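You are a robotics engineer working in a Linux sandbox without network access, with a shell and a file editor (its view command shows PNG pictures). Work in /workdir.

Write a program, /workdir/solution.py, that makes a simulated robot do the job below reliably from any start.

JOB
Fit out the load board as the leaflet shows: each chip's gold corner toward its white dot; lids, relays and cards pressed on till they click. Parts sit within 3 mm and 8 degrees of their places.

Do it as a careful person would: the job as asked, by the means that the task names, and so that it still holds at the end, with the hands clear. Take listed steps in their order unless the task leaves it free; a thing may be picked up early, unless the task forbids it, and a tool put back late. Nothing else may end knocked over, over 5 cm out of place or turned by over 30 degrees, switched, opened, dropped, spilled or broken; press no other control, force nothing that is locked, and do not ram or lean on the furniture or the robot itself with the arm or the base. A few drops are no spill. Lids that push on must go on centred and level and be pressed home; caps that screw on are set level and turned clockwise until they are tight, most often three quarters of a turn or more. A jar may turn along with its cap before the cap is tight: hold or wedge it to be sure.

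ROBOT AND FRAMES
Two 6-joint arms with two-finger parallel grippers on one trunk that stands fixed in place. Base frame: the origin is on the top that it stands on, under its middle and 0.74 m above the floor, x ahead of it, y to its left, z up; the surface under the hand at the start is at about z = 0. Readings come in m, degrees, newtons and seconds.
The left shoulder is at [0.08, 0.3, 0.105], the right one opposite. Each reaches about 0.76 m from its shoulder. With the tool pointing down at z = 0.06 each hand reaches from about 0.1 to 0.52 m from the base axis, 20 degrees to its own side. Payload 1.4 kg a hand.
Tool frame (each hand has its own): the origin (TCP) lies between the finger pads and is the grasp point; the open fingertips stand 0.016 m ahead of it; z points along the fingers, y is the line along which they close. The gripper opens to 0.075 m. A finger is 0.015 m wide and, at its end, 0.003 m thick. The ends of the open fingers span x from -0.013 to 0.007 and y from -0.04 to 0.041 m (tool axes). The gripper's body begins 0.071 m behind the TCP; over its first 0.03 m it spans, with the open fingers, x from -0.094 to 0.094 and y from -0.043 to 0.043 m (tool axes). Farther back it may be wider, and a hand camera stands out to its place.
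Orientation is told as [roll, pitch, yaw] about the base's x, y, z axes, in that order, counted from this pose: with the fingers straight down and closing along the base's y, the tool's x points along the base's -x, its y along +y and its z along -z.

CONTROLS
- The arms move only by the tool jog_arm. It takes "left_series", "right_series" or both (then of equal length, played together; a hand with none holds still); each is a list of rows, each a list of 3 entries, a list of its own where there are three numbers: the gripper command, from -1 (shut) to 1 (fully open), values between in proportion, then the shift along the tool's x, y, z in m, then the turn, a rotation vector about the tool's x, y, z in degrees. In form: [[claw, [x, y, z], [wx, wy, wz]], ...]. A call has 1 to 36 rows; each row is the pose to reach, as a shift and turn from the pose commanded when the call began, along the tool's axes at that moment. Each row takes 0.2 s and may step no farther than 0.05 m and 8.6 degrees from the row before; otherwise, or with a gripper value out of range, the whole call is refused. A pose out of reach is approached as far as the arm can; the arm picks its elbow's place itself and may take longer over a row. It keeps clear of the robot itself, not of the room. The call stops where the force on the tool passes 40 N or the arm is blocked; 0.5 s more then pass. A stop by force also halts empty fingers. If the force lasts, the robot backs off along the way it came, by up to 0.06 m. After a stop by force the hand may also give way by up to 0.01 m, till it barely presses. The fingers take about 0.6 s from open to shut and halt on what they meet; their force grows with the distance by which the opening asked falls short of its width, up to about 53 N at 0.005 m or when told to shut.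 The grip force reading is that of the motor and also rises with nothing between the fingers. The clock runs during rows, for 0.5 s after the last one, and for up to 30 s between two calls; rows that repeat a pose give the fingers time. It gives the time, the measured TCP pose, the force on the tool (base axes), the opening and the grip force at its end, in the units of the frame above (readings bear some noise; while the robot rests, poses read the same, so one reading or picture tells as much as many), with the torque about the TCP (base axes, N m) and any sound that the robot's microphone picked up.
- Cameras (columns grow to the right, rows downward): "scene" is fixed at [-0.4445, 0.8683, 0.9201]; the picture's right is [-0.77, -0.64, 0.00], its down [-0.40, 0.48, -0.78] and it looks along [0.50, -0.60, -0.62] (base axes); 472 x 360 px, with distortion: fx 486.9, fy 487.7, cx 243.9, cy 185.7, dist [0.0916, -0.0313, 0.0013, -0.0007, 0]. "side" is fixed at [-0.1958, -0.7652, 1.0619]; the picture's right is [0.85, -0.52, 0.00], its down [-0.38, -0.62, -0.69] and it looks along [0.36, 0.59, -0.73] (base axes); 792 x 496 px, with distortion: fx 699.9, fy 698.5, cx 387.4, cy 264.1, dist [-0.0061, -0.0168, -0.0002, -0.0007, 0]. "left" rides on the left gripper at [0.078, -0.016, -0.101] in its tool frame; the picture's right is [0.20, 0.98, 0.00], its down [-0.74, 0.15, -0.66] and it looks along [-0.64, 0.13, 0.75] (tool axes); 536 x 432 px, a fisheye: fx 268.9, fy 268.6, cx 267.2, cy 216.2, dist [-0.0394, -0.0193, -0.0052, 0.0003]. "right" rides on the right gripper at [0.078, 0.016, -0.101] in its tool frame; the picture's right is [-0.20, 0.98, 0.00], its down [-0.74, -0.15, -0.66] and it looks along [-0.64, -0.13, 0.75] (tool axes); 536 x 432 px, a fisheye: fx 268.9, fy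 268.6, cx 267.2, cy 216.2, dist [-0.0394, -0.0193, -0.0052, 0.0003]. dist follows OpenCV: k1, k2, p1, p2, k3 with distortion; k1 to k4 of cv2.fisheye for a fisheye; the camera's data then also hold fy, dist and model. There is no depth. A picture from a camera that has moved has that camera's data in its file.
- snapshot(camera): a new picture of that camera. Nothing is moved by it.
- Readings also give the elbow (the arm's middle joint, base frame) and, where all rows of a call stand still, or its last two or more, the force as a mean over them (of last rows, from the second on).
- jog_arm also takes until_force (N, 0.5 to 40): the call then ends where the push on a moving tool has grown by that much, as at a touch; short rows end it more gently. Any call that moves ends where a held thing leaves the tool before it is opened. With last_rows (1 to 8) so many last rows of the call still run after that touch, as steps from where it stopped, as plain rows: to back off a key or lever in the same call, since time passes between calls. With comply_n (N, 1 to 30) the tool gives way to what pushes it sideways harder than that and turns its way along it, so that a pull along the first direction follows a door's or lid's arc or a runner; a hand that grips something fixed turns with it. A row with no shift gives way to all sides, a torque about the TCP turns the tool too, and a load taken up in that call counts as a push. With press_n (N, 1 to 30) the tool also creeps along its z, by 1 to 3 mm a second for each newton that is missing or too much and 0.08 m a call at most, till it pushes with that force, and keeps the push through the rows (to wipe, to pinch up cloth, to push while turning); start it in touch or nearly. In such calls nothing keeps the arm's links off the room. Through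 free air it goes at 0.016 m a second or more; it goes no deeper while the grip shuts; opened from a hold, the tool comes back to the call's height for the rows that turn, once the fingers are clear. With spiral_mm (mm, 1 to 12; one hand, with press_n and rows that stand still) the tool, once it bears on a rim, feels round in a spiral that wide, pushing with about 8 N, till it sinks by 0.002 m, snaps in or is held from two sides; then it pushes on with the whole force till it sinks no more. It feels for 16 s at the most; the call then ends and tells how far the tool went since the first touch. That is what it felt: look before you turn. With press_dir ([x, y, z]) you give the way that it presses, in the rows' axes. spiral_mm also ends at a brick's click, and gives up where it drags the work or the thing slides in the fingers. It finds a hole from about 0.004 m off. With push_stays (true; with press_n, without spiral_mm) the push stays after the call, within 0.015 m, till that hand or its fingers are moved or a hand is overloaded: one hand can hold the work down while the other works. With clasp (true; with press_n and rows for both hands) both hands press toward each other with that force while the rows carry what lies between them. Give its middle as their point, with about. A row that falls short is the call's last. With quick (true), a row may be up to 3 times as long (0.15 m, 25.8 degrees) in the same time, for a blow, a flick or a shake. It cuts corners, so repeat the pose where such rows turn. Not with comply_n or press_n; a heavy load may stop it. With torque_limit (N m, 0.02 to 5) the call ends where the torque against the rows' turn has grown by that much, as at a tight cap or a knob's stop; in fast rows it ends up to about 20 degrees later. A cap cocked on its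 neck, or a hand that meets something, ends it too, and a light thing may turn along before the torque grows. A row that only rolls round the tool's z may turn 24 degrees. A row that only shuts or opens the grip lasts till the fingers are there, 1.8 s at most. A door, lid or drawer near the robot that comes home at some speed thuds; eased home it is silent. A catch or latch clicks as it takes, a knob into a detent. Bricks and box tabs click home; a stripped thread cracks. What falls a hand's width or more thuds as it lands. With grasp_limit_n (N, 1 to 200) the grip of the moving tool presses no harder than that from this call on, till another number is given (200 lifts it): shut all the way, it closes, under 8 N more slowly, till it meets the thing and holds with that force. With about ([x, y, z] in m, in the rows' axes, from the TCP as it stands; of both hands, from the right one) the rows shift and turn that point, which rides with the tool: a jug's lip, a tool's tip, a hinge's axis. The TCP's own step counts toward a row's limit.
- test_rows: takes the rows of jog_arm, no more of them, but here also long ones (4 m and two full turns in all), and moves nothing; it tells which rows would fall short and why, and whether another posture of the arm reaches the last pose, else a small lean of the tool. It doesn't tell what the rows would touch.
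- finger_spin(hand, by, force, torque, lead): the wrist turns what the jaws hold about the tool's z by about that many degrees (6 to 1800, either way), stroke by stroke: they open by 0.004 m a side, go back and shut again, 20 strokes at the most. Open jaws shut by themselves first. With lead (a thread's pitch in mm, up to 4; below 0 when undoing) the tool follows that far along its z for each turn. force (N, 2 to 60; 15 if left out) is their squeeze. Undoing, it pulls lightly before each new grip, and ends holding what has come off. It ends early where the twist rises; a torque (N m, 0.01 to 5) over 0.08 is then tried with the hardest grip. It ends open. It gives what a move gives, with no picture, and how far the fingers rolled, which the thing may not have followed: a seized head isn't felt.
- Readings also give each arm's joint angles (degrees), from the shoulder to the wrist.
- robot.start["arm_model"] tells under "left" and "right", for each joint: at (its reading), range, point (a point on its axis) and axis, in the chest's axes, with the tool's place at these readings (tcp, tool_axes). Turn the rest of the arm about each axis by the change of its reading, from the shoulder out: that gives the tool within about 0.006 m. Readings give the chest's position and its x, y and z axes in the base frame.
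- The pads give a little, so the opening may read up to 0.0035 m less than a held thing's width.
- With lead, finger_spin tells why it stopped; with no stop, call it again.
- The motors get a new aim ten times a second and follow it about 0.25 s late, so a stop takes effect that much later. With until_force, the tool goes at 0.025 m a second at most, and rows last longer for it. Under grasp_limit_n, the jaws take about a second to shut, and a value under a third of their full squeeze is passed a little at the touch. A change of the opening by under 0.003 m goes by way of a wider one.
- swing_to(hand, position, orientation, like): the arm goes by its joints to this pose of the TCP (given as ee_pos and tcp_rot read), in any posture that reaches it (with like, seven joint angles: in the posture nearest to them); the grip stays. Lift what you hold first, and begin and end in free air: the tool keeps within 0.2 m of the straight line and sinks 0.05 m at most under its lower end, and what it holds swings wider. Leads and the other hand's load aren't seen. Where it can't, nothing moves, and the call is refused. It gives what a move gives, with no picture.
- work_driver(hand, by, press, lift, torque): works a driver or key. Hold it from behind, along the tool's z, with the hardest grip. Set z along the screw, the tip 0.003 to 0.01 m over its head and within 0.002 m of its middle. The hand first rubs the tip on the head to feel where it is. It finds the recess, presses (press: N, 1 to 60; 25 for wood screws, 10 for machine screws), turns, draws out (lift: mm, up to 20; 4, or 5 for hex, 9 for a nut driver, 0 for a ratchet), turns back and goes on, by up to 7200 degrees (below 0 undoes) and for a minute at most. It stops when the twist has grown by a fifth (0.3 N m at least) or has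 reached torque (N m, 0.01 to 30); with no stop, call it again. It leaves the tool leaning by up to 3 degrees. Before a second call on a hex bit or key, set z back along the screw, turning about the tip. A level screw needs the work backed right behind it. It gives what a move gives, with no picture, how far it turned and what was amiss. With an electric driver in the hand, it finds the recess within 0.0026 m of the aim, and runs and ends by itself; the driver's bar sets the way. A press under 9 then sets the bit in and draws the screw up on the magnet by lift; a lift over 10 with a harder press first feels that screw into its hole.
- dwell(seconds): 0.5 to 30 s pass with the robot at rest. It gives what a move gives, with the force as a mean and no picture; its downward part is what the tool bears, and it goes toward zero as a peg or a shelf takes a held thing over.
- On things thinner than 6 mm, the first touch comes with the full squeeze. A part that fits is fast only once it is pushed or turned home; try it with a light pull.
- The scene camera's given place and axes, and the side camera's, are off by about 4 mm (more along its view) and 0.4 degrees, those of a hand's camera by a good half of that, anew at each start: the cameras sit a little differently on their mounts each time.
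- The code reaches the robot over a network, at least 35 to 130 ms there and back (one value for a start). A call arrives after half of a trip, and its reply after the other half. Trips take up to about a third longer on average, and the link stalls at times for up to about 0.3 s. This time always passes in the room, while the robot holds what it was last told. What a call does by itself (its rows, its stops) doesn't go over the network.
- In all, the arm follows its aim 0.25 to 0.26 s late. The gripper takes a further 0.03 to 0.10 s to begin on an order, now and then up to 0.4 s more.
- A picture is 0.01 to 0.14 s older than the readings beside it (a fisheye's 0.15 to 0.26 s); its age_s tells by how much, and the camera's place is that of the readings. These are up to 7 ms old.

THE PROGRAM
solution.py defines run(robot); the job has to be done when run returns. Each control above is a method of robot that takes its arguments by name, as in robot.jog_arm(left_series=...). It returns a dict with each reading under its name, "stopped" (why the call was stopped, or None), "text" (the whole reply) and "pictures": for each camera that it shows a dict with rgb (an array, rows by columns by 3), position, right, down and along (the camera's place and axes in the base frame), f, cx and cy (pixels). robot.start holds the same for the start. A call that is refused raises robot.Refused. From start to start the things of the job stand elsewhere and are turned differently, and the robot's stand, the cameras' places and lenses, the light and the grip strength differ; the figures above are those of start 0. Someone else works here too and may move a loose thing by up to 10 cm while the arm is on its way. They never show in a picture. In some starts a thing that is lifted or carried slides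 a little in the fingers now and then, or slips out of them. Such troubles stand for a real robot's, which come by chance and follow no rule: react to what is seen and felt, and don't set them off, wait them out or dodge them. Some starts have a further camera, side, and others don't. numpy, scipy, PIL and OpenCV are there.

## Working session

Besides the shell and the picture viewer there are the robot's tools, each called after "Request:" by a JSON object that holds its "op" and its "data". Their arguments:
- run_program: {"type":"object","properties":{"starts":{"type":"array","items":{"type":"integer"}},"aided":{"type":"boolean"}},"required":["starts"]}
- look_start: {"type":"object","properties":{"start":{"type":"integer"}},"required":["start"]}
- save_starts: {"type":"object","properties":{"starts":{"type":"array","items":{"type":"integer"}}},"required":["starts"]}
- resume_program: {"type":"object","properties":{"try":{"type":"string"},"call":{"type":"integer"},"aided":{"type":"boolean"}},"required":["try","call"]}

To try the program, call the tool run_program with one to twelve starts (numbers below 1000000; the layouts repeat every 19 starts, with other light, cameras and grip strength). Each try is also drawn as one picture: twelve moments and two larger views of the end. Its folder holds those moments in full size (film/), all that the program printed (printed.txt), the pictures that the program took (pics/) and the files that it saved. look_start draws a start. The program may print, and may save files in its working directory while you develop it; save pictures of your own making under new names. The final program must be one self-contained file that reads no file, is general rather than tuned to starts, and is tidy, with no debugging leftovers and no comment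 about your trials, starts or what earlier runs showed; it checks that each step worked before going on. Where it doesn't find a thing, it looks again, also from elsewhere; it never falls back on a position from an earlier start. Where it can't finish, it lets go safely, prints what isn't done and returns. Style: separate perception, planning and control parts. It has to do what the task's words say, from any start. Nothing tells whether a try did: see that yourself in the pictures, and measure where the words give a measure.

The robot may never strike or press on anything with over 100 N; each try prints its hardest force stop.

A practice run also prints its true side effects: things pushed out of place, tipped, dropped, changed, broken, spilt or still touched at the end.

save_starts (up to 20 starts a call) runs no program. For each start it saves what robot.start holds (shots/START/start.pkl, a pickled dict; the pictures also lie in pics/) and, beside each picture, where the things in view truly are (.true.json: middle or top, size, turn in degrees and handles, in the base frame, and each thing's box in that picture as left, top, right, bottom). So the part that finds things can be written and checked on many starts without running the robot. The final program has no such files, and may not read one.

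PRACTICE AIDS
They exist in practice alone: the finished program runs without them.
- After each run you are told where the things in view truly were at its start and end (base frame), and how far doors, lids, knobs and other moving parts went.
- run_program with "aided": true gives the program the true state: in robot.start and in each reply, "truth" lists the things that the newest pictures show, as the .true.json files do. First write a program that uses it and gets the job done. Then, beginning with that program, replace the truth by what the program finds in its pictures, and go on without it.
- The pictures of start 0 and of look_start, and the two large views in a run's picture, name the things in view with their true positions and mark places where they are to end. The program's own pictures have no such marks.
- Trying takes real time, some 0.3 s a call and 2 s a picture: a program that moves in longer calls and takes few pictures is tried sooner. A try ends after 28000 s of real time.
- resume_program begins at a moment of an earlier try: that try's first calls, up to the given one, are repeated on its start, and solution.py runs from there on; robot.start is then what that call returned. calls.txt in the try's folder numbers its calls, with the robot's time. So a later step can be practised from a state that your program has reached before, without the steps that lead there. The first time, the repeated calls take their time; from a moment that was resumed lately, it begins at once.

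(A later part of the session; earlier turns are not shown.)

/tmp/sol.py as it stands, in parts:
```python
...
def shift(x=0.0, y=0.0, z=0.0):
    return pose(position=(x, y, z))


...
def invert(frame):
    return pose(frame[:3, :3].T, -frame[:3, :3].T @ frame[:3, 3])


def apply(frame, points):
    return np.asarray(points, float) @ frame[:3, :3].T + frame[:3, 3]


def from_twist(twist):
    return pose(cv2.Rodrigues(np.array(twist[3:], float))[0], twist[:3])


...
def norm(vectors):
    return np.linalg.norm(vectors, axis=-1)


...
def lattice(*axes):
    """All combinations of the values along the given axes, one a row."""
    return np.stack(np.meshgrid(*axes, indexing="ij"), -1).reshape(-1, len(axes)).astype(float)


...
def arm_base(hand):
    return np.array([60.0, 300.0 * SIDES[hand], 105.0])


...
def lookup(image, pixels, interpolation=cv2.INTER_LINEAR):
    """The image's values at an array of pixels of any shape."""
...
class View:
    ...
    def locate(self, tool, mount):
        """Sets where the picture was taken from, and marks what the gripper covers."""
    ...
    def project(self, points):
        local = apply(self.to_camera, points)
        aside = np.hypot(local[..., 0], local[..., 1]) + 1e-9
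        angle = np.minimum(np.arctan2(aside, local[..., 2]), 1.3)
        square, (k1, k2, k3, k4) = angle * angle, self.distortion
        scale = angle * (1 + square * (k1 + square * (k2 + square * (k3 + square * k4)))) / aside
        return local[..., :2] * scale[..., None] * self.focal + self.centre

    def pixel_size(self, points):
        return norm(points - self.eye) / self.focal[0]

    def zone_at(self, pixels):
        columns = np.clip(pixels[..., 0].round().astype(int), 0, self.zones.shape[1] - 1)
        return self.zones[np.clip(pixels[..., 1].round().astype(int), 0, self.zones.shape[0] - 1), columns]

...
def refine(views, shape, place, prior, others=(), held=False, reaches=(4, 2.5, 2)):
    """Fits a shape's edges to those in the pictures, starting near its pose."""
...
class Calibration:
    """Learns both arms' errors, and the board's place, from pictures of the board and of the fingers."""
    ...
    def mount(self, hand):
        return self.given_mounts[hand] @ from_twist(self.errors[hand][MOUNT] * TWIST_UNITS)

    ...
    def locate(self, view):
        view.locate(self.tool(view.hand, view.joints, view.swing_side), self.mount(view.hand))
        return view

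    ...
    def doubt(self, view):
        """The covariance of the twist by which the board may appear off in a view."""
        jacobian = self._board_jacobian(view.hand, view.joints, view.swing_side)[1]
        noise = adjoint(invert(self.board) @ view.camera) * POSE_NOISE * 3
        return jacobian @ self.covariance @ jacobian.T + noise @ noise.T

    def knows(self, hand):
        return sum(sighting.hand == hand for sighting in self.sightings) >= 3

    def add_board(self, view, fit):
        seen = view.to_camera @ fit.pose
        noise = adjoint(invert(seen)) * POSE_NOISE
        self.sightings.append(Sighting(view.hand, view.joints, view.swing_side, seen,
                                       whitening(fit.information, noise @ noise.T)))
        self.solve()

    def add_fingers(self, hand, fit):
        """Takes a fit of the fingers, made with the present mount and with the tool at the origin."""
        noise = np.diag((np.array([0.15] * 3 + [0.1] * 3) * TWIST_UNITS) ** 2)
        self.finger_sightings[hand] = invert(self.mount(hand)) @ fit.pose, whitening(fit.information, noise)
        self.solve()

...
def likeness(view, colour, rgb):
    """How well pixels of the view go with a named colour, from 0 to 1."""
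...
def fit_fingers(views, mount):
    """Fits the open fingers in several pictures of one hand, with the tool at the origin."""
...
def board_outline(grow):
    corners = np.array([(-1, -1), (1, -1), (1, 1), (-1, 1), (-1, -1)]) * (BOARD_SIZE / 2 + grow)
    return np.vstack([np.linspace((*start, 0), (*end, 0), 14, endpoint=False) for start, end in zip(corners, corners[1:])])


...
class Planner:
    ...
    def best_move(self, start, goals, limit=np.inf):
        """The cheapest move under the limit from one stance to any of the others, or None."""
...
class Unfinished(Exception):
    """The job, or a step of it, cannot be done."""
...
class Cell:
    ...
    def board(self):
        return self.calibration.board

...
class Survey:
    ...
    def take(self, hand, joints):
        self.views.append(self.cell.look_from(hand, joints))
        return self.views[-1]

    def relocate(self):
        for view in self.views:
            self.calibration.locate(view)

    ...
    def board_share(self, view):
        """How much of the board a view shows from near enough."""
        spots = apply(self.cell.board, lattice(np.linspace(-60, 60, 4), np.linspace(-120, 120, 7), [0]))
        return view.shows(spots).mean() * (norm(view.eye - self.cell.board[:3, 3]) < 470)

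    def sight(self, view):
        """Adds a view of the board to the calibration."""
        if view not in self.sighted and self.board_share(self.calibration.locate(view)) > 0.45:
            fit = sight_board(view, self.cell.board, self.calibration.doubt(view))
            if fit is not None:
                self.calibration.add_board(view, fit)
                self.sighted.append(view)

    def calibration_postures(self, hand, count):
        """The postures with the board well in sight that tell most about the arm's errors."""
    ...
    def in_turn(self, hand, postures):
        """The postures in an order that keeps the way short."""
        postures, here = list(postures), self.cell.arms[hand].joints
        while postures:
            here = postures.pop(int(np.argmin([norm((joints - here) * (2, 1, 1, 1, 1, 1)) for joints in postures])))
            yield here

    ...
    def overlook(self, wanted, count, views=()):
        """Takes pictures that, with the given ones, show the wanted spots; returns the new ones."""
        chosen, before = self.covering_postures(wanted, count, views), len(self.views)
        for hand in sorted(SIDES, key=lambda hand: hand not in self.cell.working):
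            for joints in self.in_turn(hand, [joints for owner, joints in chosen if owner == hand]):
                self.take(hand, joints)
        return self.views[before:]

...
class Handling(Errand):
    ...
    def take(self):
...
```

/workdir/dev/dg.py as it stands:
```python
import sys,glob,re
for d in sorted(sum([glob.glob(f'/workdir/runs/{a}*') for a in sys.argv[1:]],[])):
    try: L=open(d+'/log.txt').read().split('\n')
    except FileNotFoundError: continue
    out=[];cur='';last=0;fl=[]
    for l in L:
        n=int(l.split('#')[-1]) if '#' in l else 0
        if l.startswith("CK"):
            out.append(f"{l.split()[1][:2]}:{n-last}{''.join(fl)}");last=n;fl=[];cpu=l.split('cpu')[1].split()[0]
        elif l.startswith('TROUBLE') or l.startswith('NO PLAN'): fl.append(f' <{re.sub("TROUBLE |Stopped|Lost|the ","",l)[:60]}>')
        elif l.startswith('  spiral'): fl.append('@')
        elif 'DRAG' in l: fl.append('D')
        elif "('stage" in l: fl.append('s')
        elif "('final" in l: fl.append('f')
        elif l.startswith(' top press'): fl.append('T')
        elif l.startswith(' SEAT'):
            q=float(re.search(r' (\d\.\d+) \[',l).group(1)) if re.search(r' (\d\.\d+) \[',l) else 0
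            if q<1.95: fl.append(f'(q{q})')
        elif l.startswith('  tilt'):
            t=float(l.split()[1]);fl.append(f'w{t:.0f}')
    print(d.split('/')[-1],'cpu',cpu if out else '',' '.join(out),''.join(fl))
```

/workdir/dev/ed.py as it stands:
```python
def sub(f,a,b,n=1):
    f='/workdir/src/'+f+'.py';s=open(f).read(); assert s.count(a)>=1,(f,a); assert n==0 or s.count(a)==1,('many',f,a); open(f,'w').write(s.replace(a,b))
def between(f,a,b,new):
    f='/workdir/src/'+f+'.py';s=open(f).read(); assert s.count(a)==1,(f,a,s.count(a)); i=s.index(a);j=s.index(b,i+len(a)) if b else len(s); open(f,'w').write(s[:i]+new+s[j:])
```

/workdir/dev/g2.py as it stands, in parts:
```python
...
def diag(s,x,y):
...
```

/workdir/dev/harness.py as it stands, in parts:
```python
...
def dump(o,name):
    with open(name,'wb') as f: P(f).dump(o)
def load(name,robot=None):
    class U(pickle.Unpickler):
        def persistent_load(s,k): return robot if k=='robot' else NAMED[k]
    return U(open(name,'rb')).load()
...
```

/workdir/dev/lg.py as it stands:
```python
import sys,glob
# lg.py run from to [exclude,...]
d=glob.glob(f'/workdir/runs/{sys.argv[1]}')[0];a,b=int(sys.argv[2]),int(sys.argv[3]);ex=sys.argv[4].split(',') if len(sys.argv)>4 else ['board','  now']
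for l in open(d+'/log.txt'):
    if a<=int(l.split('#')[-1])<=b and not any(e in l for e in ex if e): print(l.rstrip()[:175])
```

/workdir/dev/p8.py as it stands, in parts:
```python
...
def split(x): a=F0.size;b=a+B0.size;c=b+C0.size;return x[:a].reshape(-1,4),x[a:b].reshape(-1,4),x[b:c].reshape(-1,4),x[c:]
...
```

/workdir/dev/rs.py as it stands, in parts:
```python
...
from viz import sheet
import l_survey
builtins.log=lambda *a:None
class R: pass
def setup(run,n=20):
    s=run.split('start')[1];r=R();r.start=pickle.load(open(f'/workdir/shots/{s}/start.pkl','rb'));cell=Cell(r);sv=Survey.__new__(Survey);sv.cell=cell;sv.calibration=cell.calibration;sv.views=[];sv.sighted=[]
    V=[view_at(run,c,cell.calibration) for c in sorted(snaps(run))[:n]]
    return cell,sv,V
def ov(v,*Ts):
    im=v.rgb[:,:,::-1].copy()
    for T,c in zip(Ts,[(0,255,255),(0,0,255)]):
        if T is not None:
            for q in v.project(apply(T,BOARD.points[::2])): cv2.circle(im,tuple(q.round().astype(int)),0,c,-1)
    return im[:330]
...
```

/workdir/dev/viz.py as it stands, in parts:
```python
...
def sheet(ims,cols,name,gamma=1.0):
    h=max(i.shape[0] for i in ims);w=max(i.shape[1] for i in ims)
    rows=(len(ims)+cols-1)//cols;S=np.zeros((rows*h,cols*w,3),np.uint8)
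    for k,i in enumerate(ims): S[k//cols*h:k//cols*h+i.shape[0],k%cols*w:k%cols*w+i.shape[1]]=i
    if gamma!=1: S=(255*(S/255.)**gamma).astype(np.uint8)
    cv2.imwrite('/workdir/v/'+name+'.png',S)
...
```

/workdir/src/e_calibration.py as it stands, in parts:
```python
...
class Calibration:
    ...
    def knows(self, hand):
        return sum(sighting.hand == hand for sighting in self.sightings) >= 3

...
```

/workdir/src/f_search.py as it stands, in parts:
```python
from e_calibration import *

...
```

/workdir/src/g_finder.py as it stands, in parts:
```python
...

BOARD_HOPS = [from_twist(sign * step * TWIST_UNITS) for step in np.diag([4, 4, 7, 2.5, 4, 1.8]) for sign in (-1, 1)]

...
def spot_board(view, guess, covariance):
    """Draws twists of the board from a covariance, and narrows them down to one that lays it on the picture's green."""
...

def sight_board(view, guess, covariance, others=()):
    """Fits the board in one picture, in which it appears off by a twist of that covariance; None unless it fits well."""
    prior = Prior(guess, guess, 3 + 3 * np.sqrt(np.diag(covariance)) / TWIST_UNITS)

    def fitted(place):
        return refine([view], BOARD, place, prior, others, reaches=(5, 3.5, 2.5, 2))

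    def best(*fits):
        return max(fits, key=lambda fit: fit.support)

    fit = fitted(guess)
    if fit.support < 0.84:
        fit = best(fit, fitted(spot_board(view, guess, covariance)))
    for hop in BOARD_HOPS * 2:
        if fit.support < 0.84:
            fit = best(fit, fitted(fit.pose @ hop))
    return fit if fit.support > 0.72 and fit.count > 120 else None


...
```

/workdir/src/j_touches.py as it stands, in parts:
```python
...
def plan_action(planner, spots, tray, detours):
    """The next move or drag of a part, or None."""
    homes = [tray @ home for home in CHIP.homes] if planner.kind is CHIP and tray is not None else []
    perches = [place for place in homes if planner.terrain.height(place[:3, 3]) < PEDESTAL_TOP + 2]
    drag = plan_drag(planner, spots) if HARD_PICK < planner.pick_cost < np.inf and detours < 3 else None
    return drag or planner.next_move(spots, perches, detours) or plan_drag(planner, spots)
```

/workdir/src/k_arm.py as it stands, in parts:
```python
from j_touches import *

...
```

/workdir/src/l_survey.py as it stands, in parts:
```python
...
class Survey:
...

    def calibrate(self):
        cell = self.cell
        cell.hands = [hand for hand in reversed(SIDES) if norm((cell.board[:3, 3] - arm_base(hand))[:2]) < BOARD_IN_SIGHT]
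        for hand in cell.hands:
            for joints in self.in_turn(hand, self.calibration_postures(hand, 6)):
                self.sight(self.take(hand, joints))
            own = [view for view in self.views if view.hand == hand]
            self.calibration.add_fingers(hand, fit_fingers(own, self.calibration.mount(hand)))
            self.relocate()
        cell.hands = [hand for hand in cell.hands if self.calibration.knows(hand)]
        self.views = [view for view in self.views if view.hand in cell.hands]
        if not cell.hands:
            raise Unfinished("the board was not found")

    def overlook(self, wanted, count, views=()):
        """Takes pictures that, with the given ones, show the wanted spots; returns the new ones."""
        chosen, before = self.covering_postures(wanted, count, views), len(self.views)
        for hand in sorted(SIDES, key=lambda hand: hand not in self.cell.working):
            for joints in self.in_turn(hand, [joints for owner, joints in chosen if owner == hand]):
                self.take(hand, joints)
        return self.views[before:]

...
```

View /workdir/v/sv.png

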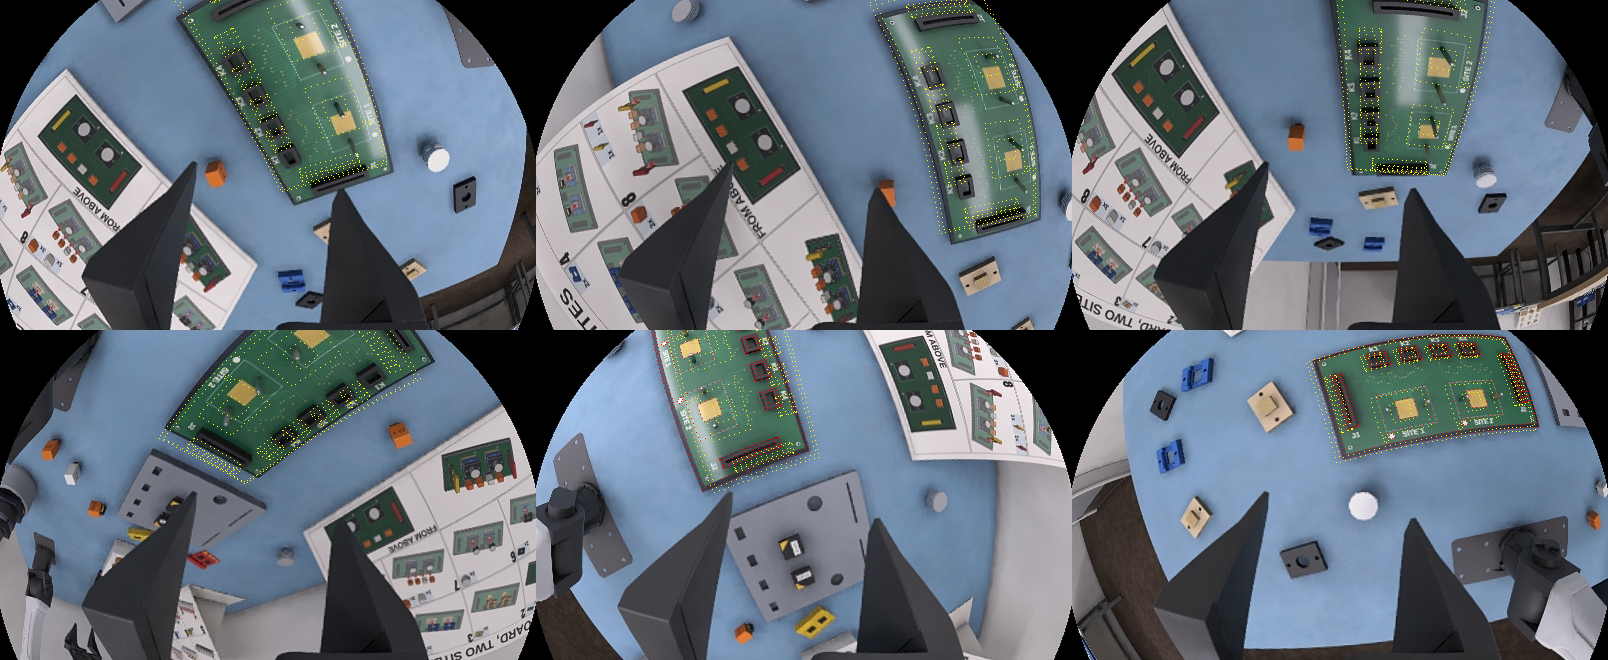

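```bash
cd /workdir; cat > dev/rs2.py <<'F'
from rs import *
import g_finder
cell,sv,V=setup('035_start80',8);cal=cell.calibration
cal.board=shift(300,352,BOARD_TOP);ims=[]
G=[]
for v in V[2:6]:
    cal.locate(v);g=cal.board.copy();cov=cal.doubt(v);sp=spot_board(v,g,cov)
    prior = Prior(g, g, 3 + 3 * np.sqrt(np.diag(cov)) / TWIST_UNITS)
    f=refine([v], BOARD, sp, prior, (), reaches=(5, 3.5, 2.5, 2))
    print(f.support,tw(invert(sp)@f.pose))
    ims.append(ov(v,sp,f.pose));G.append(cv2.cvtColor((255*likeness(v,'green',v.rgb)).astype(np.uint8)[:330],cv2.COLOR_GRAY2BGR))
for v in V[6:]+V[2:6]:
    cal.locate(v);g=cal.board.copy();cov=cal.doubt(v);fit=sight_board(v,g,cov)
    print(v.hand,round(sv.board_share(v),2),(np.sqrt(np.diag(cov))/TWIST_UNITS).round(1),fit and (round(fit.support,2),fit.count,tw(invert(g)@fit.pose).round(1)))
    if fit: cal.add_board(v,fit)
print(cal.board[:3,3],cal.errors['left'].round(1))
sheet(ims[:3]+G[:3],3,'sv')
F
cd dev; python rs2.py
```

```text
0.4168470753641248 [-0.18 -1.39 -2.1  -0.78 -0.32  0.35]
0.27797226337288305 [-1.59  0.62 -7.22  2.2  -0.15 -0.69]
0.512605438627773 [-0.66 -0.09 -1.45 -1.2  -0.82  0.28]
0.45747278535792374 [ 1.2  -1.76 -2.57 -0.3   1.55 -0.09]
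left 0.71 [27.8 27.3 10.   2.7  2.7  5.2] (np.float64(0.89), 847, array([-17.1,   8.9,  -6.7,  -4.4,  -1.2,   2.5]))
left 0.96 [11.5  9.3  4.3  1.5  0.9  0.3] (np.float64(0.91), 1214, array([ 2.9, -6.9, -2.3, -0.6,  1.6,  0.5]))
left 0.93 [2.7 2.8 1.7 0.4 0.4 0.3] (np.float64(0.9), 1059, array([-3. , -4.1, -2.9, -0.3,  0.3, -0.1]))
left 0.89 [1.6 1.8 1.2 0.3 0.3 0.2] (np.float64(0.82), 1105, array([-0.3, -0.1, -0. ,  0.1, -0. ,  0.1]))
left 0.89 [1.5 1.6 1.2 0.3 0.3 0.2] (np.float64(0.87), 1081, array([ 0.5,  1.4,  0.8, -0.4, -0.6, -0.2]))
left 0.82 [1.4 1.6 1.1 0.3 0.3 0.2] (np.float64(0.91), 967, array([-1.9, -0.4, -0.8,  0.3,  0.5,  0.1]))
[280.57 378.91  14.3 ] [ 0.1  2.8  1.3  0.1  0.1  0.1  0.   0.3  0.8  1.3  1.4 -2.8  0.2  0.3  0.5 -0.  -0.1  0.   0.  -0.1  0.1 -1.1  0. ]
```

View /workdir/v/sv.png

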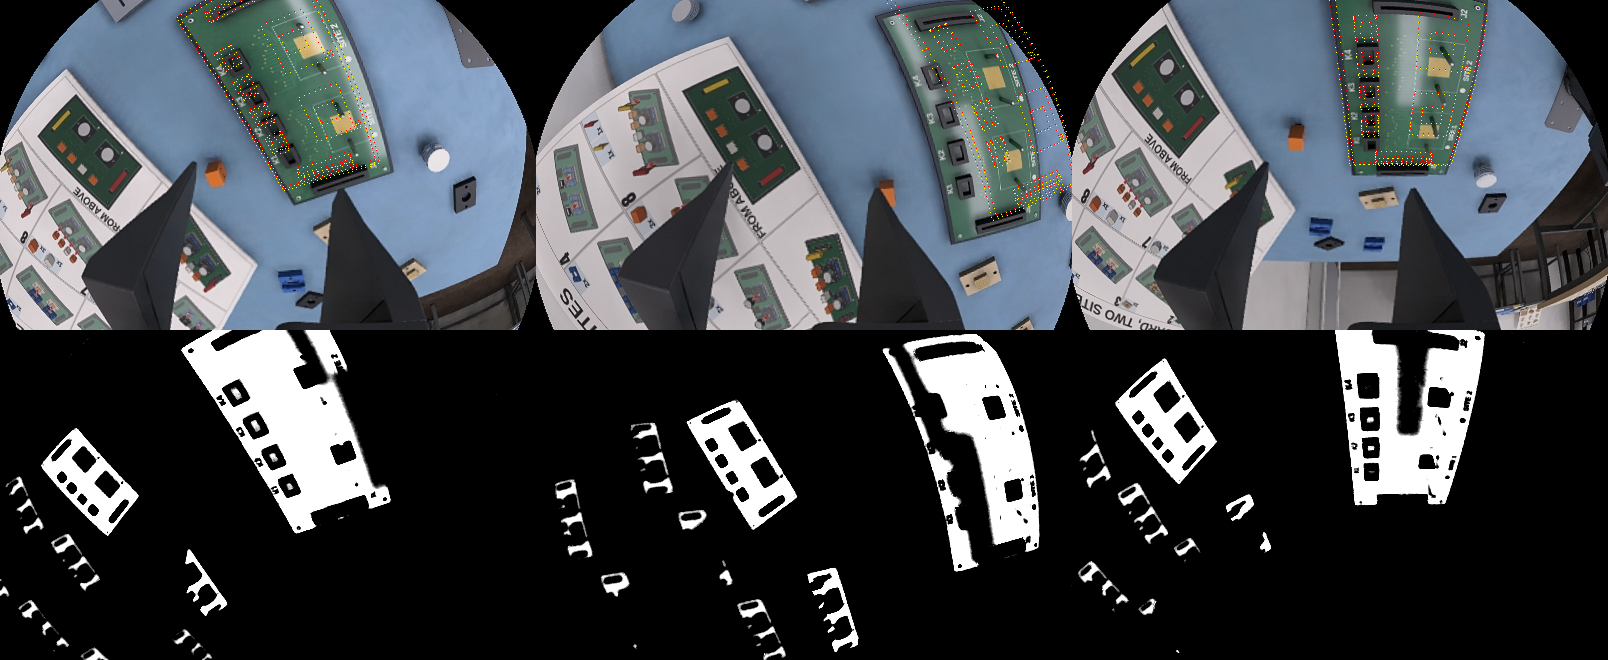

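```bash
cd /workdir; python dev/dg.py 035 2>/dev/null | grep -v start81 | cut -c1-200 | head -70; grep -v -E "^  | inspect| down| closed| SEAT| TRUTH" runs/035_start76/log.txt | cut -c1-200 | head -80
```

```text
035_start76 cpu 408 su:52 0:18f 1:18f 2:22f 3:24f 4:21f 5:43sf 6:25f 7:20f 8:19f 9:58 <NO PLAN [array([ 473.6 , -261.26,   13.8 ])] #262> <NO PLAN [array([ 473.27, -259.81,   14.39])] #291> <NO PLAN [
035_start78 cpu 129 su:50 0:20f 1:24f 2:22f 3:37sf 4:21f 5:20f 6:27f 7:26f 8:19f 9:25f 10:20f 11:21f 12:19f 13:25f 14:70Dfsfw-11 15:34fw-3 
035_start82 cpu 150 su:50 0:23f 1:17f 2:19f 3:30f(q1.68) 4:26f 5:21f 6:21f 7:26f 8:21f 9:23f 10:23f 11:21f 12:25f 13:28f 14:33fw-7 15:68Dsssfw-2 
035_start84 cpu 161 su:49 0:20f 1:23f 2:25f 3:24f(q1.91) 4:32f 5:30sf 6:24f 7:46f@ 8:27f 9:21f 10:26f 11:29f 12:26f 13:20f 14:74fw-9 <('part cannot be brought over its seat') [([290, -18, 49], 9>ffw-6
035_start87 cpu 431 su:50 0:21f 1:56f <('stopped in row 20 (left hand): held thing left tool; comma>DDDf 2:23f 3:21f 4:29f 5:51sf@ 6:29f@ 7:29f 8:44f@ 9:24f 10:27f 11:30f 12:23f 13:28f 14:54sfw-5 15:4
035_start89 cpu 213 su:50 0:24f 1:21f 2:22f 3:24f(q1.89) 4:51f <('part cannot be brought over its seat') [([264, -32, 39], ->f 5:35sf 6:24f 7:23f 8:24f 9:26f 10:22f 11:94Df <('white relay is not where
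 find orange relay [(2.29, [131.0, -185.0, 16.0], 1.0), (2.24, [390.0, 3.0, 15.0], 1.0), (1.09, [265.0, -490.0, 16.0], 1.0)] #52
CK survey call 52 t 112.6 cpu 69 #52
contact block on site 1 at [410. 370.  10.] left 0.6 ('final', 0, 0, 56, 72) #52
CK 0 call 70 t 170.2 cpu 72 #70
contact block on site 2 at [333. 319.   9.] left 0.6 ('final', 0, 0, 56, 72) #70
CK 1 call 88 t 197.4 cpu 75 #88
chip nest on site 1 at [198. 336.   7.] left 0.5 ('final', 0, 0, 56, 72) #88
CK 2 call 110 t 230.2 cpu 78 #110
chip nest on site 2 at [296. 424.   8.] left 0.5 ('final', 0, 0, 56, 72) #110
CK 3 call 134 t 265.2 cpu 80 #134
chip on site 1 at [ 290. -158.   25.] left 2.4 ('final', 22, 23, 27, 43) #134
CK 4 call 155 t 295.4 cpu 84 #155
chip on site 2 at [ 290. -206.   25.] left 2.8 ('stage [ 292. -156.   22.]', 29, 30, 27, 43) #155
chip on site 2 at [ 293. -157.   24.] left 3.7 ('final', 30, 30, 27, 43) #172
CK 5 call 198 t 358.8 cpu 93 #198
socket lid on site 1 at [414. 160.   6.] left 0.8 ('final', 1, 0, 42, 58) #198
CK 6 call 223 t 391.6 cpu 96 #223
socket lid on site 2 at [527. 395.   5.] left 1.3 ('final', 15, 15, 56, 72) #223
CK 7 call 243 t 426.9 cpu 100 #243
heat sink on site 1 at [394.  66.  15.] left 0.5 ('final', 0, 0, 32, 48) #243
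CK 8 call 262 t 455.5 cpu 104 #262
NO PLAN [array([ 473.6 , -261.26,   13.8 ])] #262
 find heat sink [(2.05, [473.0, -260.0, 14.0], 1.0)] #291
NO PLAN [array([ 473.27, -259.81,   14.39])] #291
 find heat sink [(1.99, [474.0, -261.0, 14.0], 1.0)] #320
NO PLAN [array([ 473.55, -260.68,   14.19])] #320
CK 9 call 320 t 552.6 cpu 128 #320
orange relay in K1 at [390.   3.  15.] left 0.5 ('final', 7, 8, 21, 37) #320
CK 10 call 341 t 593.4 cpu 132 #341
white relay in K2 at [ 436. -178.   15.] left 4.1 ('stage [172.  16.   0.]', 45, 45, 21, 37) #341
white relay in K2 at [172.  12.  15.] left 0.4 ('final', 0, 0, 21, 37) #357
CK 11 call 381 t 651.8 cpu 139 #381
orange relay in K3 at [ 131. -185.   16.] left 3.0 ('final', 30, 30, 16, 32) #381
CK 12 call 410 t 709.5 cpu 143 #410
NO PLAN [] #410
 find orange relay [(1.11, [564.0, -152.0, 15.0], -1.0)] #440
 find orange relay [(1.11, [564.0, -152.0, 15.0], -1.0)] #440
NO PLAN [] #440
 find orange relay [(1.23, [572.0, -160.0, 10.0], 0.0)] #469
 find orange relay [(1.23, [572.0, -160.0, 10.0], 0.0)] #469
NO PLAN [] #469
CK 13 call 469 t 828.3 cpu 234 #469
red card in J1 at [ 147. -291.    6.] left 2.8 DRAG [ 0. 95.  0.] #469
 touched [ 0.18 -2.43 -0.53  0.65  0.07  0.18] [2.8, -6.8, 0.8] #475
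 dragged 16.52 2.0 [ 0.03 16.52 -0.68] [ 0. 95.  0.] [0.9, -5.6, 5.6] #476
 dragged 30.89 2.0 [ 0.64 30.89 -0.45] [ 0. 95.  0.] [2.0, -5.7, 4.7] #477
 dragged 46.44 2.0 [ 0.59 46.44 -0.39] [ 0. 95.  0.] [2.0, -5.1, 5.2] #478
 dragged 61.76 2.0 [ 1.03 61.76 -0.52] [ 0. 95.  0.] [0.9, -5.4, 4.8] #479
 dragged 76.57 2.0 [ 0.47 76.57 -0.36] [ 0. 95.  0.] [1.8, -5.1, 4.0] #480
 dragged 91.24 2.0 [ 0.41 91.24 -0.3 ] [ 0. 95.  0.] [1.6, -4.9, 4.8] #481
 dragged 95.19 3.0 [-0.01 95.19 -0.83] [ 0. 95.  0.] [0.1, -4.0, 5.8] #482
red card in J1 at [ 148. -198.    3.] left 3.5 ('final', 29, 52, 56, 72) #484
red card in J1 at [ 141. -203.    7.] left 2.7 ('final', 29, 52, 56, 72) #487
CK 14 call 518 t 930.5 cpu 245 #518
yellow card in J2 at [170. 100.   5.] left 5.3 ('final', 14, 68, 56, 72) #518
CK 15 call 549 t 981.9 cpu 252 #549
NO PLAN [array([ 473.55, -260.68,   14.19])] #549
 find heat sink [(2.02, [474.0, -261.0, 14.0], 1.0)] #579
NO PLAN [array([ 473.5 , -261.16,   14.13])] #579
 find heat sink [(2.0, [474.0, -261.0, 14.0], 1.0)] #608
NO PLAN [array([ 473.9 , -260.76,   14.15])] #608
CK 9 call 608 t 1090.2 cpu 290 #608
NO PLAN [] #608
 find orange relay [(1.16, [562.0, -150.0, 15.0], -1.0)] #637
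 find orange relay [(1.16, [562.0, -150.0, 15.0], -1.0)] #637
NO PLAN [] #637
 find orange relay [(1.14, [564.0, -151.0, 15.0], -1.0)] #666
 find orange relay [(1.14, [564.0, -151.0, 15.0], -1.0)] #666
NO PLAN [] #666
CK 13 call 666 t 1222.7 cpu 408 #666
```

```bash
cd /workdir/dev; cat > k5.py <<'F'
from rs import *
import collections
OUT=[]
for f in sorted(glob.glob('/workdir/ck/02[78]*_survey@*')+glob.glob('/workdir/ck/03*_survey@*')):
    job=load(f);cell=job.cell;cal=cell.calibration;sv=job.survey;run=os.path.basename(f).split('_survey')[0]
    order={h:''.join('x' if v in sv.sighted else '.' for v in sv.views if v.hand==h) for h in SIDES}
    print(run,cell.board[:2,3].round(),cell.hands,order,[ (s.hand[0]) for s in cal.sightings][:14].count('r'))
F
python k5.py
```

```text
027_start10 [295. 173.] ['right', 'left'] {'left': 'xxxxxxxx.....', 'right': '.xxxxxx..'} 6
027_start16 [289. 385.] ['left'] {'left': 'xxxxxxxx.........', 'right': ''} 0
027_start3 [282. 177.] ['right', 'left'] {'left': 'xxxxxxx.....', 'right': '.xxxxxx...'} 6
027_start7 [277.  76.] ['right', 'left'] {'left': 'xxxxxxx....', 'right': 'xxxxxxx...'} 7
028_start19 [283.  74.] ['right', 'left'] {'left': 'xxxxxxx....', 'right': 'xxxxxxx....'} 7
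028_start21 [ 290. -128.] ['right', 'left'] {'left': '.xxxxxx....', 'right': 'xxxxxxx....'} 7
028_start24 [296. 278.] ['right', 'left'] {'left': 'xxxxxxx....x', 'right': '.xxxxxx...'} 6
028_start25 [276. 177.] ['right', 'left'] {'left': 'xxxxxxx.....', 'right': '.xxxxxx...'} 6
028_start28 [293. 174.] ['right', 'left'] {'left': 'xxxxxxxx....x', 'right': '.xxxxxx..'} 6
028_start32 [288. -74.] ['right', 'left'] {'left': 'xxxxxxx...', 'right': 'xxxxxxx....'} 7
028_start33 [280. 375.] ['left'] {'left': 'xxxxxxxxx........', 'right': ''} 0
028_start36 [294. 375.] ['left'] {'left': 'xxxxxxxx...x.....', 'right': ''} 0
032_start61 [280. 380.] ['left'] {'left': 'xxxxxxx...xx....x.', 'right': ''} 0
033_start46 [ 281. -121.] ['right', 'left'] {'left': '.xxxxxx...', 'right': 'xxxxxxx...x.'} 8
033_start49 [301. -26.] ['right', 'left'] {'left': 'xxxxxxx...', 'right': 'xxxxxxx....'} 7
033_start50 [250. 225.] ['right', 'left'] {'left': '.xxxxxxx.....', 'right': '.xxxxxx...'} 6
033_start51 [287. -74.] ['right', 'left'] {'left': 'xxxxxxx...', 'right': '.xxxxxx....'} 6
033_start53 [305. 171.] ['right', 'left'] {'left': 'xxxxxxx......', 'right': '.xxxxxx...'} 6
033_start55 [294. 375.] ['left'] {'left': 'xxxxxxxxx...x.....', 'right': ''} 0
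033_start56 [283. -31.] ['right', 'left'] {'left': 'xxxxxxx....', 'right': 'xxxxxxx.....'} 7
034_start58 [292. -24.] ['right', 'left'] {'left': 'xxxxxxxx...', 'right': 'xxxxxxx....'} 7
034_start60 [281. 178.] ['right', 'left'] {'left': 'xxxxxxxx....', 'right': '.xxxxxx...'} 6
034_start64 [277.  76.] ['right', 'left'] {'left': 'xxxxxxx.....', 'right': 'xxxxxxx...'} 7
034_start68 [301. -26.] ['right', 'left'] {'left': 'xxxxxxx...', 'right': 'xxxxxxx.....'} 7
034_start70 [287. -74.] ['right', 'left'] {'left': 'xxxxxxx...', 'right': 'xxxxxxx.....'} 7
034_start73 [289. 384.] ['left'] {'left': 'xxx.xxxx.........', 'right': ''} 0
035_start76 [284.  76.] ['left'] {'left': 'xxxxxxxxxxx.....', 'right': ''} 1
035_start78 [ 290. -128.] ['right', 'left'] {'left': '.xxxxxx....', 'right': 'xxxxxxx....'} 7
035_start81 [296. 278.] ['right'] {'left': '', 'right': '.xxxxx......x'} 6
035_start82 [276. 177.] ['right', 'left'] {'left': 'xxxxxxx.....', 'right': '.x.xxxx...'} 5
035_start84 [ 281. -121.] ['right', 'left'] {'left': '.xxxxxx...', 'right': 'xxxxxxx....'} 7
035_start87 [301. -26.] ['right', 'left'] {'left': 'xxxxxxx...', 'right': 'xxxxxxx.....'} 7
035_start89 [287. -74.] ['right', 'left'] {'left': 'xxxxxxx...', 'right': 'xxxxxxx....'} 7
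```

```bash
cd /workdir/dev; cat > k6.py <<'F'
# collects views for the wide board sighting
from rs import *
OUT=[];g=np.random.default_rng(1)
for f in sorted(glob.glob('/workdir/ck/028*_survey@*')+glob.glob('/workdir/ck/03[345]*_survey@*')):
    job=load(f);cal=job.cell.calibration;sv=job.survey;run=os.path.basename(f).split('_survey')[0]
    if run in('035_start76','035_start81'): continue
    fresh=Calibration(cal.given_mounts)
    for h in job.cell.hands:
        for v in [v for v in sv.views if v.hand==h][1:7:2]:
            true=v.to_camera@cal.board
            fresh.board=shift(*(cal.board[:2,3]+g.normal(0,13,2)),BOARD_TOP);fresh.locate(v)
            OUT.append((run,v,fresh.board,fresh.doubt(v),v.camera@true))
for run,n,guess in (('035_start80',8,(300,352)),('035_start81',14,(288,268)),('035_start76',14,(284,76))):
    cell,sv,V=setup(run,n);cal=cell.calibration;cal.board=shift(*guess,BOARD_TOP);sv.views=V[2:]
    for k in range(3):
        for v in V[2:]: sv.sight(v)
    print(run,''.join(v.hand[0] if v in sv.sighted else '.' for v in V[2:]))
    fresh=Calibration(cal.given_mounts);fresh.board=shift(*guess,BOARD_TOP)
    for v in V[2:]:
        if cal.knows(v.hand):
            true=cal.locate(v).to_camera@cal.board;fresh.locate(v);OUT.append((run,v,fresh.board,fresh.doubt(v),v.camera@true))
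print(len(OUT));dump(OUT,'/workdir/dev/wide.pkl')
F
cat > k7.py <<'F'
from rs import *
import g_finder
if len(sys.argv)>2: exec(open(sys.argv[2]).read(),g_finder.__dict__)
D=load('/workdir/dev/wide.pkl');part=int(sys.argv[1]);t=time.process_time();R=[]
for i,(run,v,g,cov,true) in list(enumerate(D))[part::2]:
    fit=g_finder.sight_board(v,g,cov)
    err=None if fit is None else np.median(norm(v.project(apply(fit.pose,BOARD.points[::9]))-v.project(apply(true,BOARD.points[::9]))))
    R.append((i,run,err))
print('n',len(R),'missed',[(i,r[-2:]) for i,r,e in R if e is None],'wrong',[(i,round(e,1)) for i,r,e in R if e and e>3],'cpu',round(time.process_time()-t))
F
ls ../shots | tr '\n' ' '
```

```text
0 1 10 11 12 13 14 15 16 17 18 2 3 4 5 6 7 8 80 81 9 
```

Request:
{"op": "save_starts", "data": {"starts": [76]}}

```text
shots/76: start.pkl, pics/000_scene.true.json, pics/000_right.true.json, pics/000_left.true.json, pics/000_side.true.json
```

```bash
cd /workdir/dev; python k6.py; python k7.py 0 & python k7.py 1; wait
```

```text
035_start80 llllll
035_start81 rrrrr.llllll
035_start76 rrrrrrllllll
174
n 87 missed [(2, '19'), (8, '21'), (16, '24'), (24, '28'), (34, '32'), (40, '36'), (48, '49'), (54, '50'), (66, '53'), (78, '56'), (80, '56'), (90, '60'), (92, '60'), (96, '64'), (98, '64'), (100, '68'), (104, '68'), (112, '73'), (116, '78'), (126, '84'), (128, '84'), (132, '87'), (144, '80'), (146, '80'), (156, '81'), (158, '81'), (160, '81'), (166, '76'), (172, '76')] wrong [] cpu 104
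n 87 missed [(1, '19'), (5, '19'), (15, '24'), (21, '25'), (23, '25'), (29, '28'), (37, '33'), (43, '46'), (47, '46'), (53, '49'), (69, '53'), (71, '53'), (77, '56'), (79, '56'), (83, '58'), (95, '64'), (99, '68'), (113, '73'), (115, '78'), (119, '78'), (125, '82'), (127, '84'), (129, '84'), (131, '84'), (133, '87'), (137, '87'), (145, '80'), (147, '80'), (157, '81'), (165, '76'), (171, '76')] wrong [] cpu 110
```

```bash
cd /workdir/dev; cat > /tmp/v1.py <<'F'
FITTINGS=np.array([(SOCKET_X,y,SOCKET_TOP/2) for y in SOCKETS_Y]+[(SITE_X,y,0) for y in SITES_Y]+[(x,y,SLOT_TOP/2) for y in SLOTS_Y for x in (-22,0,22)])
BETWEEN=np.array([(SOCKET_X+x,y,0) for y in (82,-82) for x in (-4,8)]+[(x,y,0) for x in (12,) for y in (57,19,-19,-57)]+[(SITE_X,y,0) for y in (0,80,-80)]+[(x,y,0) for y in SLOTS_Y for x in (-48,48)])
def spot_board(view, guess, covariance, seed=0):
    green, generator = likeness(view, "green", view.rgb), np.random.default_rng(seed)
    size=view.pixel_size(guess[:3,3])
    k=int(36/size)|1
    filled=cv2.morphologyEx(green,cv2.MORPH_CLOSE,cv2.getStructuringElement(cv2.MORPH_ELLIPSE,(k,k)),borderType=cv2.BORDER_REFLECT)
    cover=(filled+np.maximum(filled,1-likeness(view,'table',view.rgb)))/2
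    stiffness, mean = np.linalg.inv(covariance), np.zeros(6)
    covariance = 2 * covariance
    for margin in (18, 15, 12, 9, 7, 5, 4, 3, 3):
        twists = generator.multivariate_normal(mean, covariance, 700)
        R=Rotation.from_rotvec(twists[:, 3:]).as_matrix()
        def sample(image,points,blur):
            pixels=view.project(apply(guess,np.einsum("nij,kj->nki",R,points)+twists[:,None,:3]))
            return lookup(cv2.GaussianBlur(image,(0,0),blur/size),pixels),view.zone_at(pixels)==0
        (a,sa),(b,sb)=sample(cover,board_outline(-margin),.5*margin),sample(cover,board_outline(margin+4),.5*margin)
        scores = np.where(sa&sb, a - b, 0.3).mean(1)
        (a,sa),(b,sb)=sample(green,BETWEEN,.4*margin+2),sample(green,FITTINGS,.4*margin+2)
        scores+=.5*(np.where(sa,a,.7).mean(1)-np.where(sb,b,.4).mean(1))
        best = twists[np.argsort(0.002 * np.sum(twists @ stiffness * twists, 1) - scores)[:35]]
        mean, covariance = best.mean(0), 1.5 * np.cov(best.T) + 0.05 * covariance
    return guess @ from_twist(mean)
F
python k7.py 0 /tmp/v1.py & python k7.py 1 /tmp/v1.py; wait
```

```text
n 87 missed [] wrong [] cpu 85
n 87 missed [(112, '73')] wrong [] cpu 92
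```

```bash
cd /workdir/dev; cat > /tmp/e.py <<'F'
from ed import *
between('g_finder','def spot_board(','def sight_board(','''def board_cover(view, green, size):
    """How much each pixel looks like the board, with the gaps that fittings and glare leave in its green filled in."""
    kernel = cv2.getStructuringElement(cv2.MORPH_ELLIPSE, (int(36 / size) | 1,) * 2)
    filled = cv2.morphologyEx(green, cv2.MORPH_CLOSE, kernel, borderType=cv2.BORDER_REFLECT)
    return (filled + np.maximum(filled, 1 - likeness(view, "table", view.rgb))) / 2


def spot_board(view, guess, covariance):
    """Draws twists of the board from a covariance, and narrows them down to one that lays it on the picture's green."""
    def sample(image, points, blur):
        turned = np.einsum("nij,kj->nki", Rotation.from_rotvec(twists[:, 3:]).as_matrix(), points)
        pixels = view.project(apply(guess, turned + twists[:, None, :3]))
        return np.where(view.zone_at(pixels) == 0, lookup(cv2.GaussianBlur(image, (0, 0), blur / size), pixels), np.nan)

    green, size = likeness(view, "green", view.rgb), view.pixel_size(guess[:3, 3])
    cover, generator = board_cover(view, green, size), np.random.default_rng(0)
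    stiffness, mean, covariance = np.linalg.inv(covariance), np.zeros(6), 2 * covariance
    for margin in (18, 15, 12, 9, 7, 5, 4, 3, 3):
        twists = generator.multivariate_normal(mean, covariance, 700)
        within, without = (sample(cover, board_outline(grow), 0.5 * margin) for grow in (-margin, margin + 4))
        bare, fitted = (sample(green, points, 0.4 * margin + 2) for points in (BOARD_BARE, BOARD_FITTINGS))
        scores = (np.nan_to_num(within - without, nan=0.3).mean(1)
                  + 0.5 * (np.nan_to_num(bare, nan=0.7).mean(1) - np.nan_to_num(fitted, nan=0.4).mean(1)))
        best = twists[np.argsort(0.002 * np.sum(twists @ stiffness * twists, 1) - scores)[:35]]
        mean, covariance = best.mean(0), 1.5 * np.cov(best.T) + 0.05 * covariance
    return guess @ from_twist(mean)


''')
sub('g_finder','''BOARD_HOPS = [''','''# Points on the board that show its green, and points that do not.
BOARD_BARE = np.vstack([lattice((36, 48), (82, -82), [0]), lattice([12], SOCKETS_Y, [0]),
                        lattice([SITE_X], (0, 80, -80), [0]), lattice((-48, 48), SLOTS_Y, [0])])
BOARD_FITTINGS = np.vstack([lattice([SOCKET_X], SOCKETS_Y, [SOCKET_TOP / 2]), lattice([SITE_X], SITES_Y, [0]),
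                            lattice((-22, 0, 22), SLOTS_Y, [SLOT_TOP / 2])])
BOARD_HOPS = [''')
between('l_survey','    def calibrate(self):','    def overlook(','''    def calibrate_hand(self, hand):
        """Sights the board from several postures; a picture in which it is missed is tried again with what is learnt."""
        postures = self.calibration_postures(hand, 12)
        for batch in (postures[:6], postures[6:]):
            for joints in self.in_turn(hand, batch):
                self.sight(self.take(hand, joints))
            own = [view for view in self.views if view.hand == hand]
            for view in own:
                self.sight(view)
            if self.calibration.knows(hand):
                break
        self.calibration.add_fingers(hand, fit_fingers(own, self.calibration.mount(hand)))
        self.relocate()

    def calibrate(self):
        cell = self.cell
        cell.hands = [hand for hand in reversed(SIDES) if norm((cell.board[:3, 3] - arm_base(hand))[:2]) < BOARD_IN_SIGHT]
        for hand in cell.hands:
            self.calibrate_hand(hand)
        cell.hands = [hand for hand in cell.hands if self.calibration.knows(hand)]
        self.views = [view for view in self.views if view.hand in cell.hands]
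        if not cell.hands:
            raise Unfinished("the board was not found")

''')
sub('e_calibration','in self.sightings) >= 3','in self.sightings) >= 4')
sub('j_touches','''    homes = [tray @ home''','''    if not (planner.direct or planner.best_move(FreeAir, planner.seats)):
        return None
    homes = [tray @ home''')
F
PYTHONPATH=. python /tmp/e.py; python k7.py 0 & python k7.py 1; wait; cd ..; python dev/dg.py 035 2>/dev/null | grep -E "start8[479]"; python dev/lg.py 035_start84 430 520 'dummy' | cut -c1-170
```

```text
n 87 missed [] wrong [] cpu 95
n 87 missed [(112, '73')] wrong [] cpu 104
035_start84 cpu 161 su:49 0:20f 1:23f 2:25f 3:24f(q1.91) 4:32f 5:30sf 6:24f 7:46f@ 8:27f 9:21f 10:26f 11:29f 12:26f 13:20f 14:74fw-9 <('part cannot be brought over its seat') [([290, -18, 49], 9>ffw-6 15:51sfw-7 
035_start87 cpu 431 su:50 0:21f 1:56f <('stopped in row 20 (left hand): held thing left tool; comma>DDDf 2:23f 3:21f 4:29f 5:51sf@ 6:29f@ 7:29f 8:44f@ 9:24f 10:27f 11:30f 12:23f 13:28f 14:54sfw-5 15:49sfw-6 
035_start89 cpu 213 su:50 0:24f 1:21f 2:22f 3:24f(q1.89) 4:51f <('part cannot be brought over its seat') [([264, -32, 39], ->f 5:35sf 6:24f 7:23f 8:24f 9:26f 10:22f 11:94Df <('white relay is not where it was seen') [([121, -391, 8], 5>sf@@(q1.77) 12:31f 13:49sssf 14:43fw-4@ 15:33fw-7 
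  wall 0.54 [  0.   113.95   0.  ] #430
  held 2.34 0 [ 1.52 -0.03  0.77  0.36  0.1  -0.29] #433
  board fit 0.91 105 #433
  board [ 0.32 -0.8  -0.13  0.01 -0.03 -0.01] #433
  loosened [-1.54  6.9   0.82] 55.8 7.5 #435
  swung [-0.85  3.55  2.11] 55.5 4.7 #436
  held 2.33 0 [-4.08 -0.07  3.31 -0.13  8.61  0.31] #440
  tilt -8.61 [ 0.08 -1.39 47.79] true [([289, -2, 57], 89.0, 12)] #440
  held 2.22 0 [-0.08 -0.04  0.17 -0.01 -0.13  0.06] #442
  board fit 0.92 357 #442
  board [ 0.13  0.28  0.64 -0.06  0.38  0.05] #442
  now [-0.85 -0.6  11.91] 0.33 #443
  now [-1.   -3.5   9.67] 0.76 #444
  now [-0.61 -0.15  9.86] 0.18 #445
  held 2.07 0 [ 0.08 -0.01 -0.08 -0.02 -0.31  0.06] #446
  board fit 0.87 321 #446
  board [-0.3   0.52 -0.13 -0.09 -0.06  0.09] #446
  now [-1.48 -1.14 11.12] 0.3 #447
  now [-1.18 -2.5  10.69] 0.45 #448
  now [-1.89 -2.51 10.81] 0.6 #449
TROUBLE Stopped('the part cannot be brought over its seat') [([290, -18, 49], 90.0, 2)] #449
  held 2.39 0 [ 0.14  0.12 -0.37  0.05  0.16  0.03] #453
 set down [-1.32 -0.56 -0.73  0.13  0.17  0.02] [-1.32 -0.04 -0.92] #455
red card in J1 at [ 398. -149.    4.] right 4.7 ('final', 7, 75, 56, 72) #458
 inspect 2.43 [  0.03   1.79 -15.6   -0.08   0.58  -0.34] #461
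red card in J1 at [ 399. -134.    3.] right 4.8 ('final', 7, 75, 56, 72) #461
 inspect 2.56 [ 0.04  0.15 -0.24  0.41 -0.17 -0.74] #464
 down [-0.02 -0.39  0.09  0.   -0.02  0.06] #467
 closed 54.8 [-0.   -0.29  0.02 -0.21  0.28  0.16] #468
  wall 0.56 [  0.   113.95   0.  ] #469
  held 2.44 0 [-0.3  -0.2  -0.74 -0.03  0.8   0.17] #471
  board fit 0.94 252 #471
  board [-0.28 -0.32  0.25 -0.18  0.15  0.04] #471
  loosened [-2.18  3.93  0.09] 55.8 6.1 #473
  swung [-0.3   3.78  2.16] 55.6 5.3 #474
  held 2.24 0 [-1.51  0.07  2.06 -0.03  6.   -0.13] #478
  tilt -6.0 [ 0.13 -2.46 46.03] true [([289, -4, 56], 90.0, 9)] #478
  held 2.18 0 [ 0.13 -0.   -0.13 -0.06 -0.42  0.05] #480
  board fit 0.91 359 #480
  board [ 0.44 -0.03  0.07  0.21  0.18 -0.06] #480
  now [-0.29 -1.17 11.65] 0.2 #481
  now [-0.84  0.16 11.03] 0.49 #482
  now [0.11 0.4  9.68] 0.4 #483
  held 2.06 0 [ 0.11 -0.01 -0.15  0.03 -0.54 -0.03] #484
  board fit 0.86 342 #484
  board [ 0.01 -0.3   0.17 -0.2  -0.1   0.  ] #484
  now [-0.88 -1.13 11.73] 0.33 #485
  now [-0.83  0.22 10.71] 0.18 #486
  now [-0.75 -2.08 11.23] 0.54 #487
  in [0.05 0.51 6.34] 10.0 [3.4, 4.0, 6.8] #488
  home [-0.15  0.66  4.99] [1.6, 3.6, 8.3] #489
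   press [280.02 -14.35  75.75] [-1.1, 0.1, 10.0] False #490
   press [279.48 -14.41  74.86] [0.2, -0.9, 12.3] False #491
   press [279.33 -13.98  70.33] [-0.6, 0.4, 14.2] True #492
  released [-0.47  0.95  0.33] True #495
  board fit 0.89 363 #496
 SEAT red card in J1 2.28 [ 0.12  0.6   0.96  0.87 -0.76 -0.09] #496
 TRUTH [10. -4. -0.] 90.0 0 [0.016, 0.063] #496
CK 14 call 496 t 863.3 cpu 149 #496
yellow card in J2 at [ 366. -506.    3.] right 1.0 ('stage [ 400. -117.    1.]', 8, 8, 56, 72) #496
 inspect 2.31 [ 0.06 -1.8  -0.76 -0.87 -0.49  0.88] #499
 down [ 0.1  -0.17 -0.24 -0.04  0.02  0.11] #502
 closed 55.0 [ 0.09 -0.39 -0.23  0.04  0.02  0.18] #503
  held 2.37 0 [-0.35 -0.01 -1.56 -0.16 -0.28  0.06] #506
 set down [-0.28  0.03 -0.49  0.07  0.06 -0.21] [-0.28  0.49 -0.04] #509
yellow card in J2 at [ 400. -140.    4.] right 2.5 ('final', 22, 60, 56, 72) #512
 inspect 2.55 [-0.79  0.71  0.96  0.91  0.56 -0.07] #515
 down [-0.1   0.02  0.28 -0.06  0.05 -0.2 ] #517
 closed 54.9 [-0.14  0.53  0.65  0.12  0.06 -0.38] #518
  wall 0.63 [  0.  130.5 -14.3] #519
```

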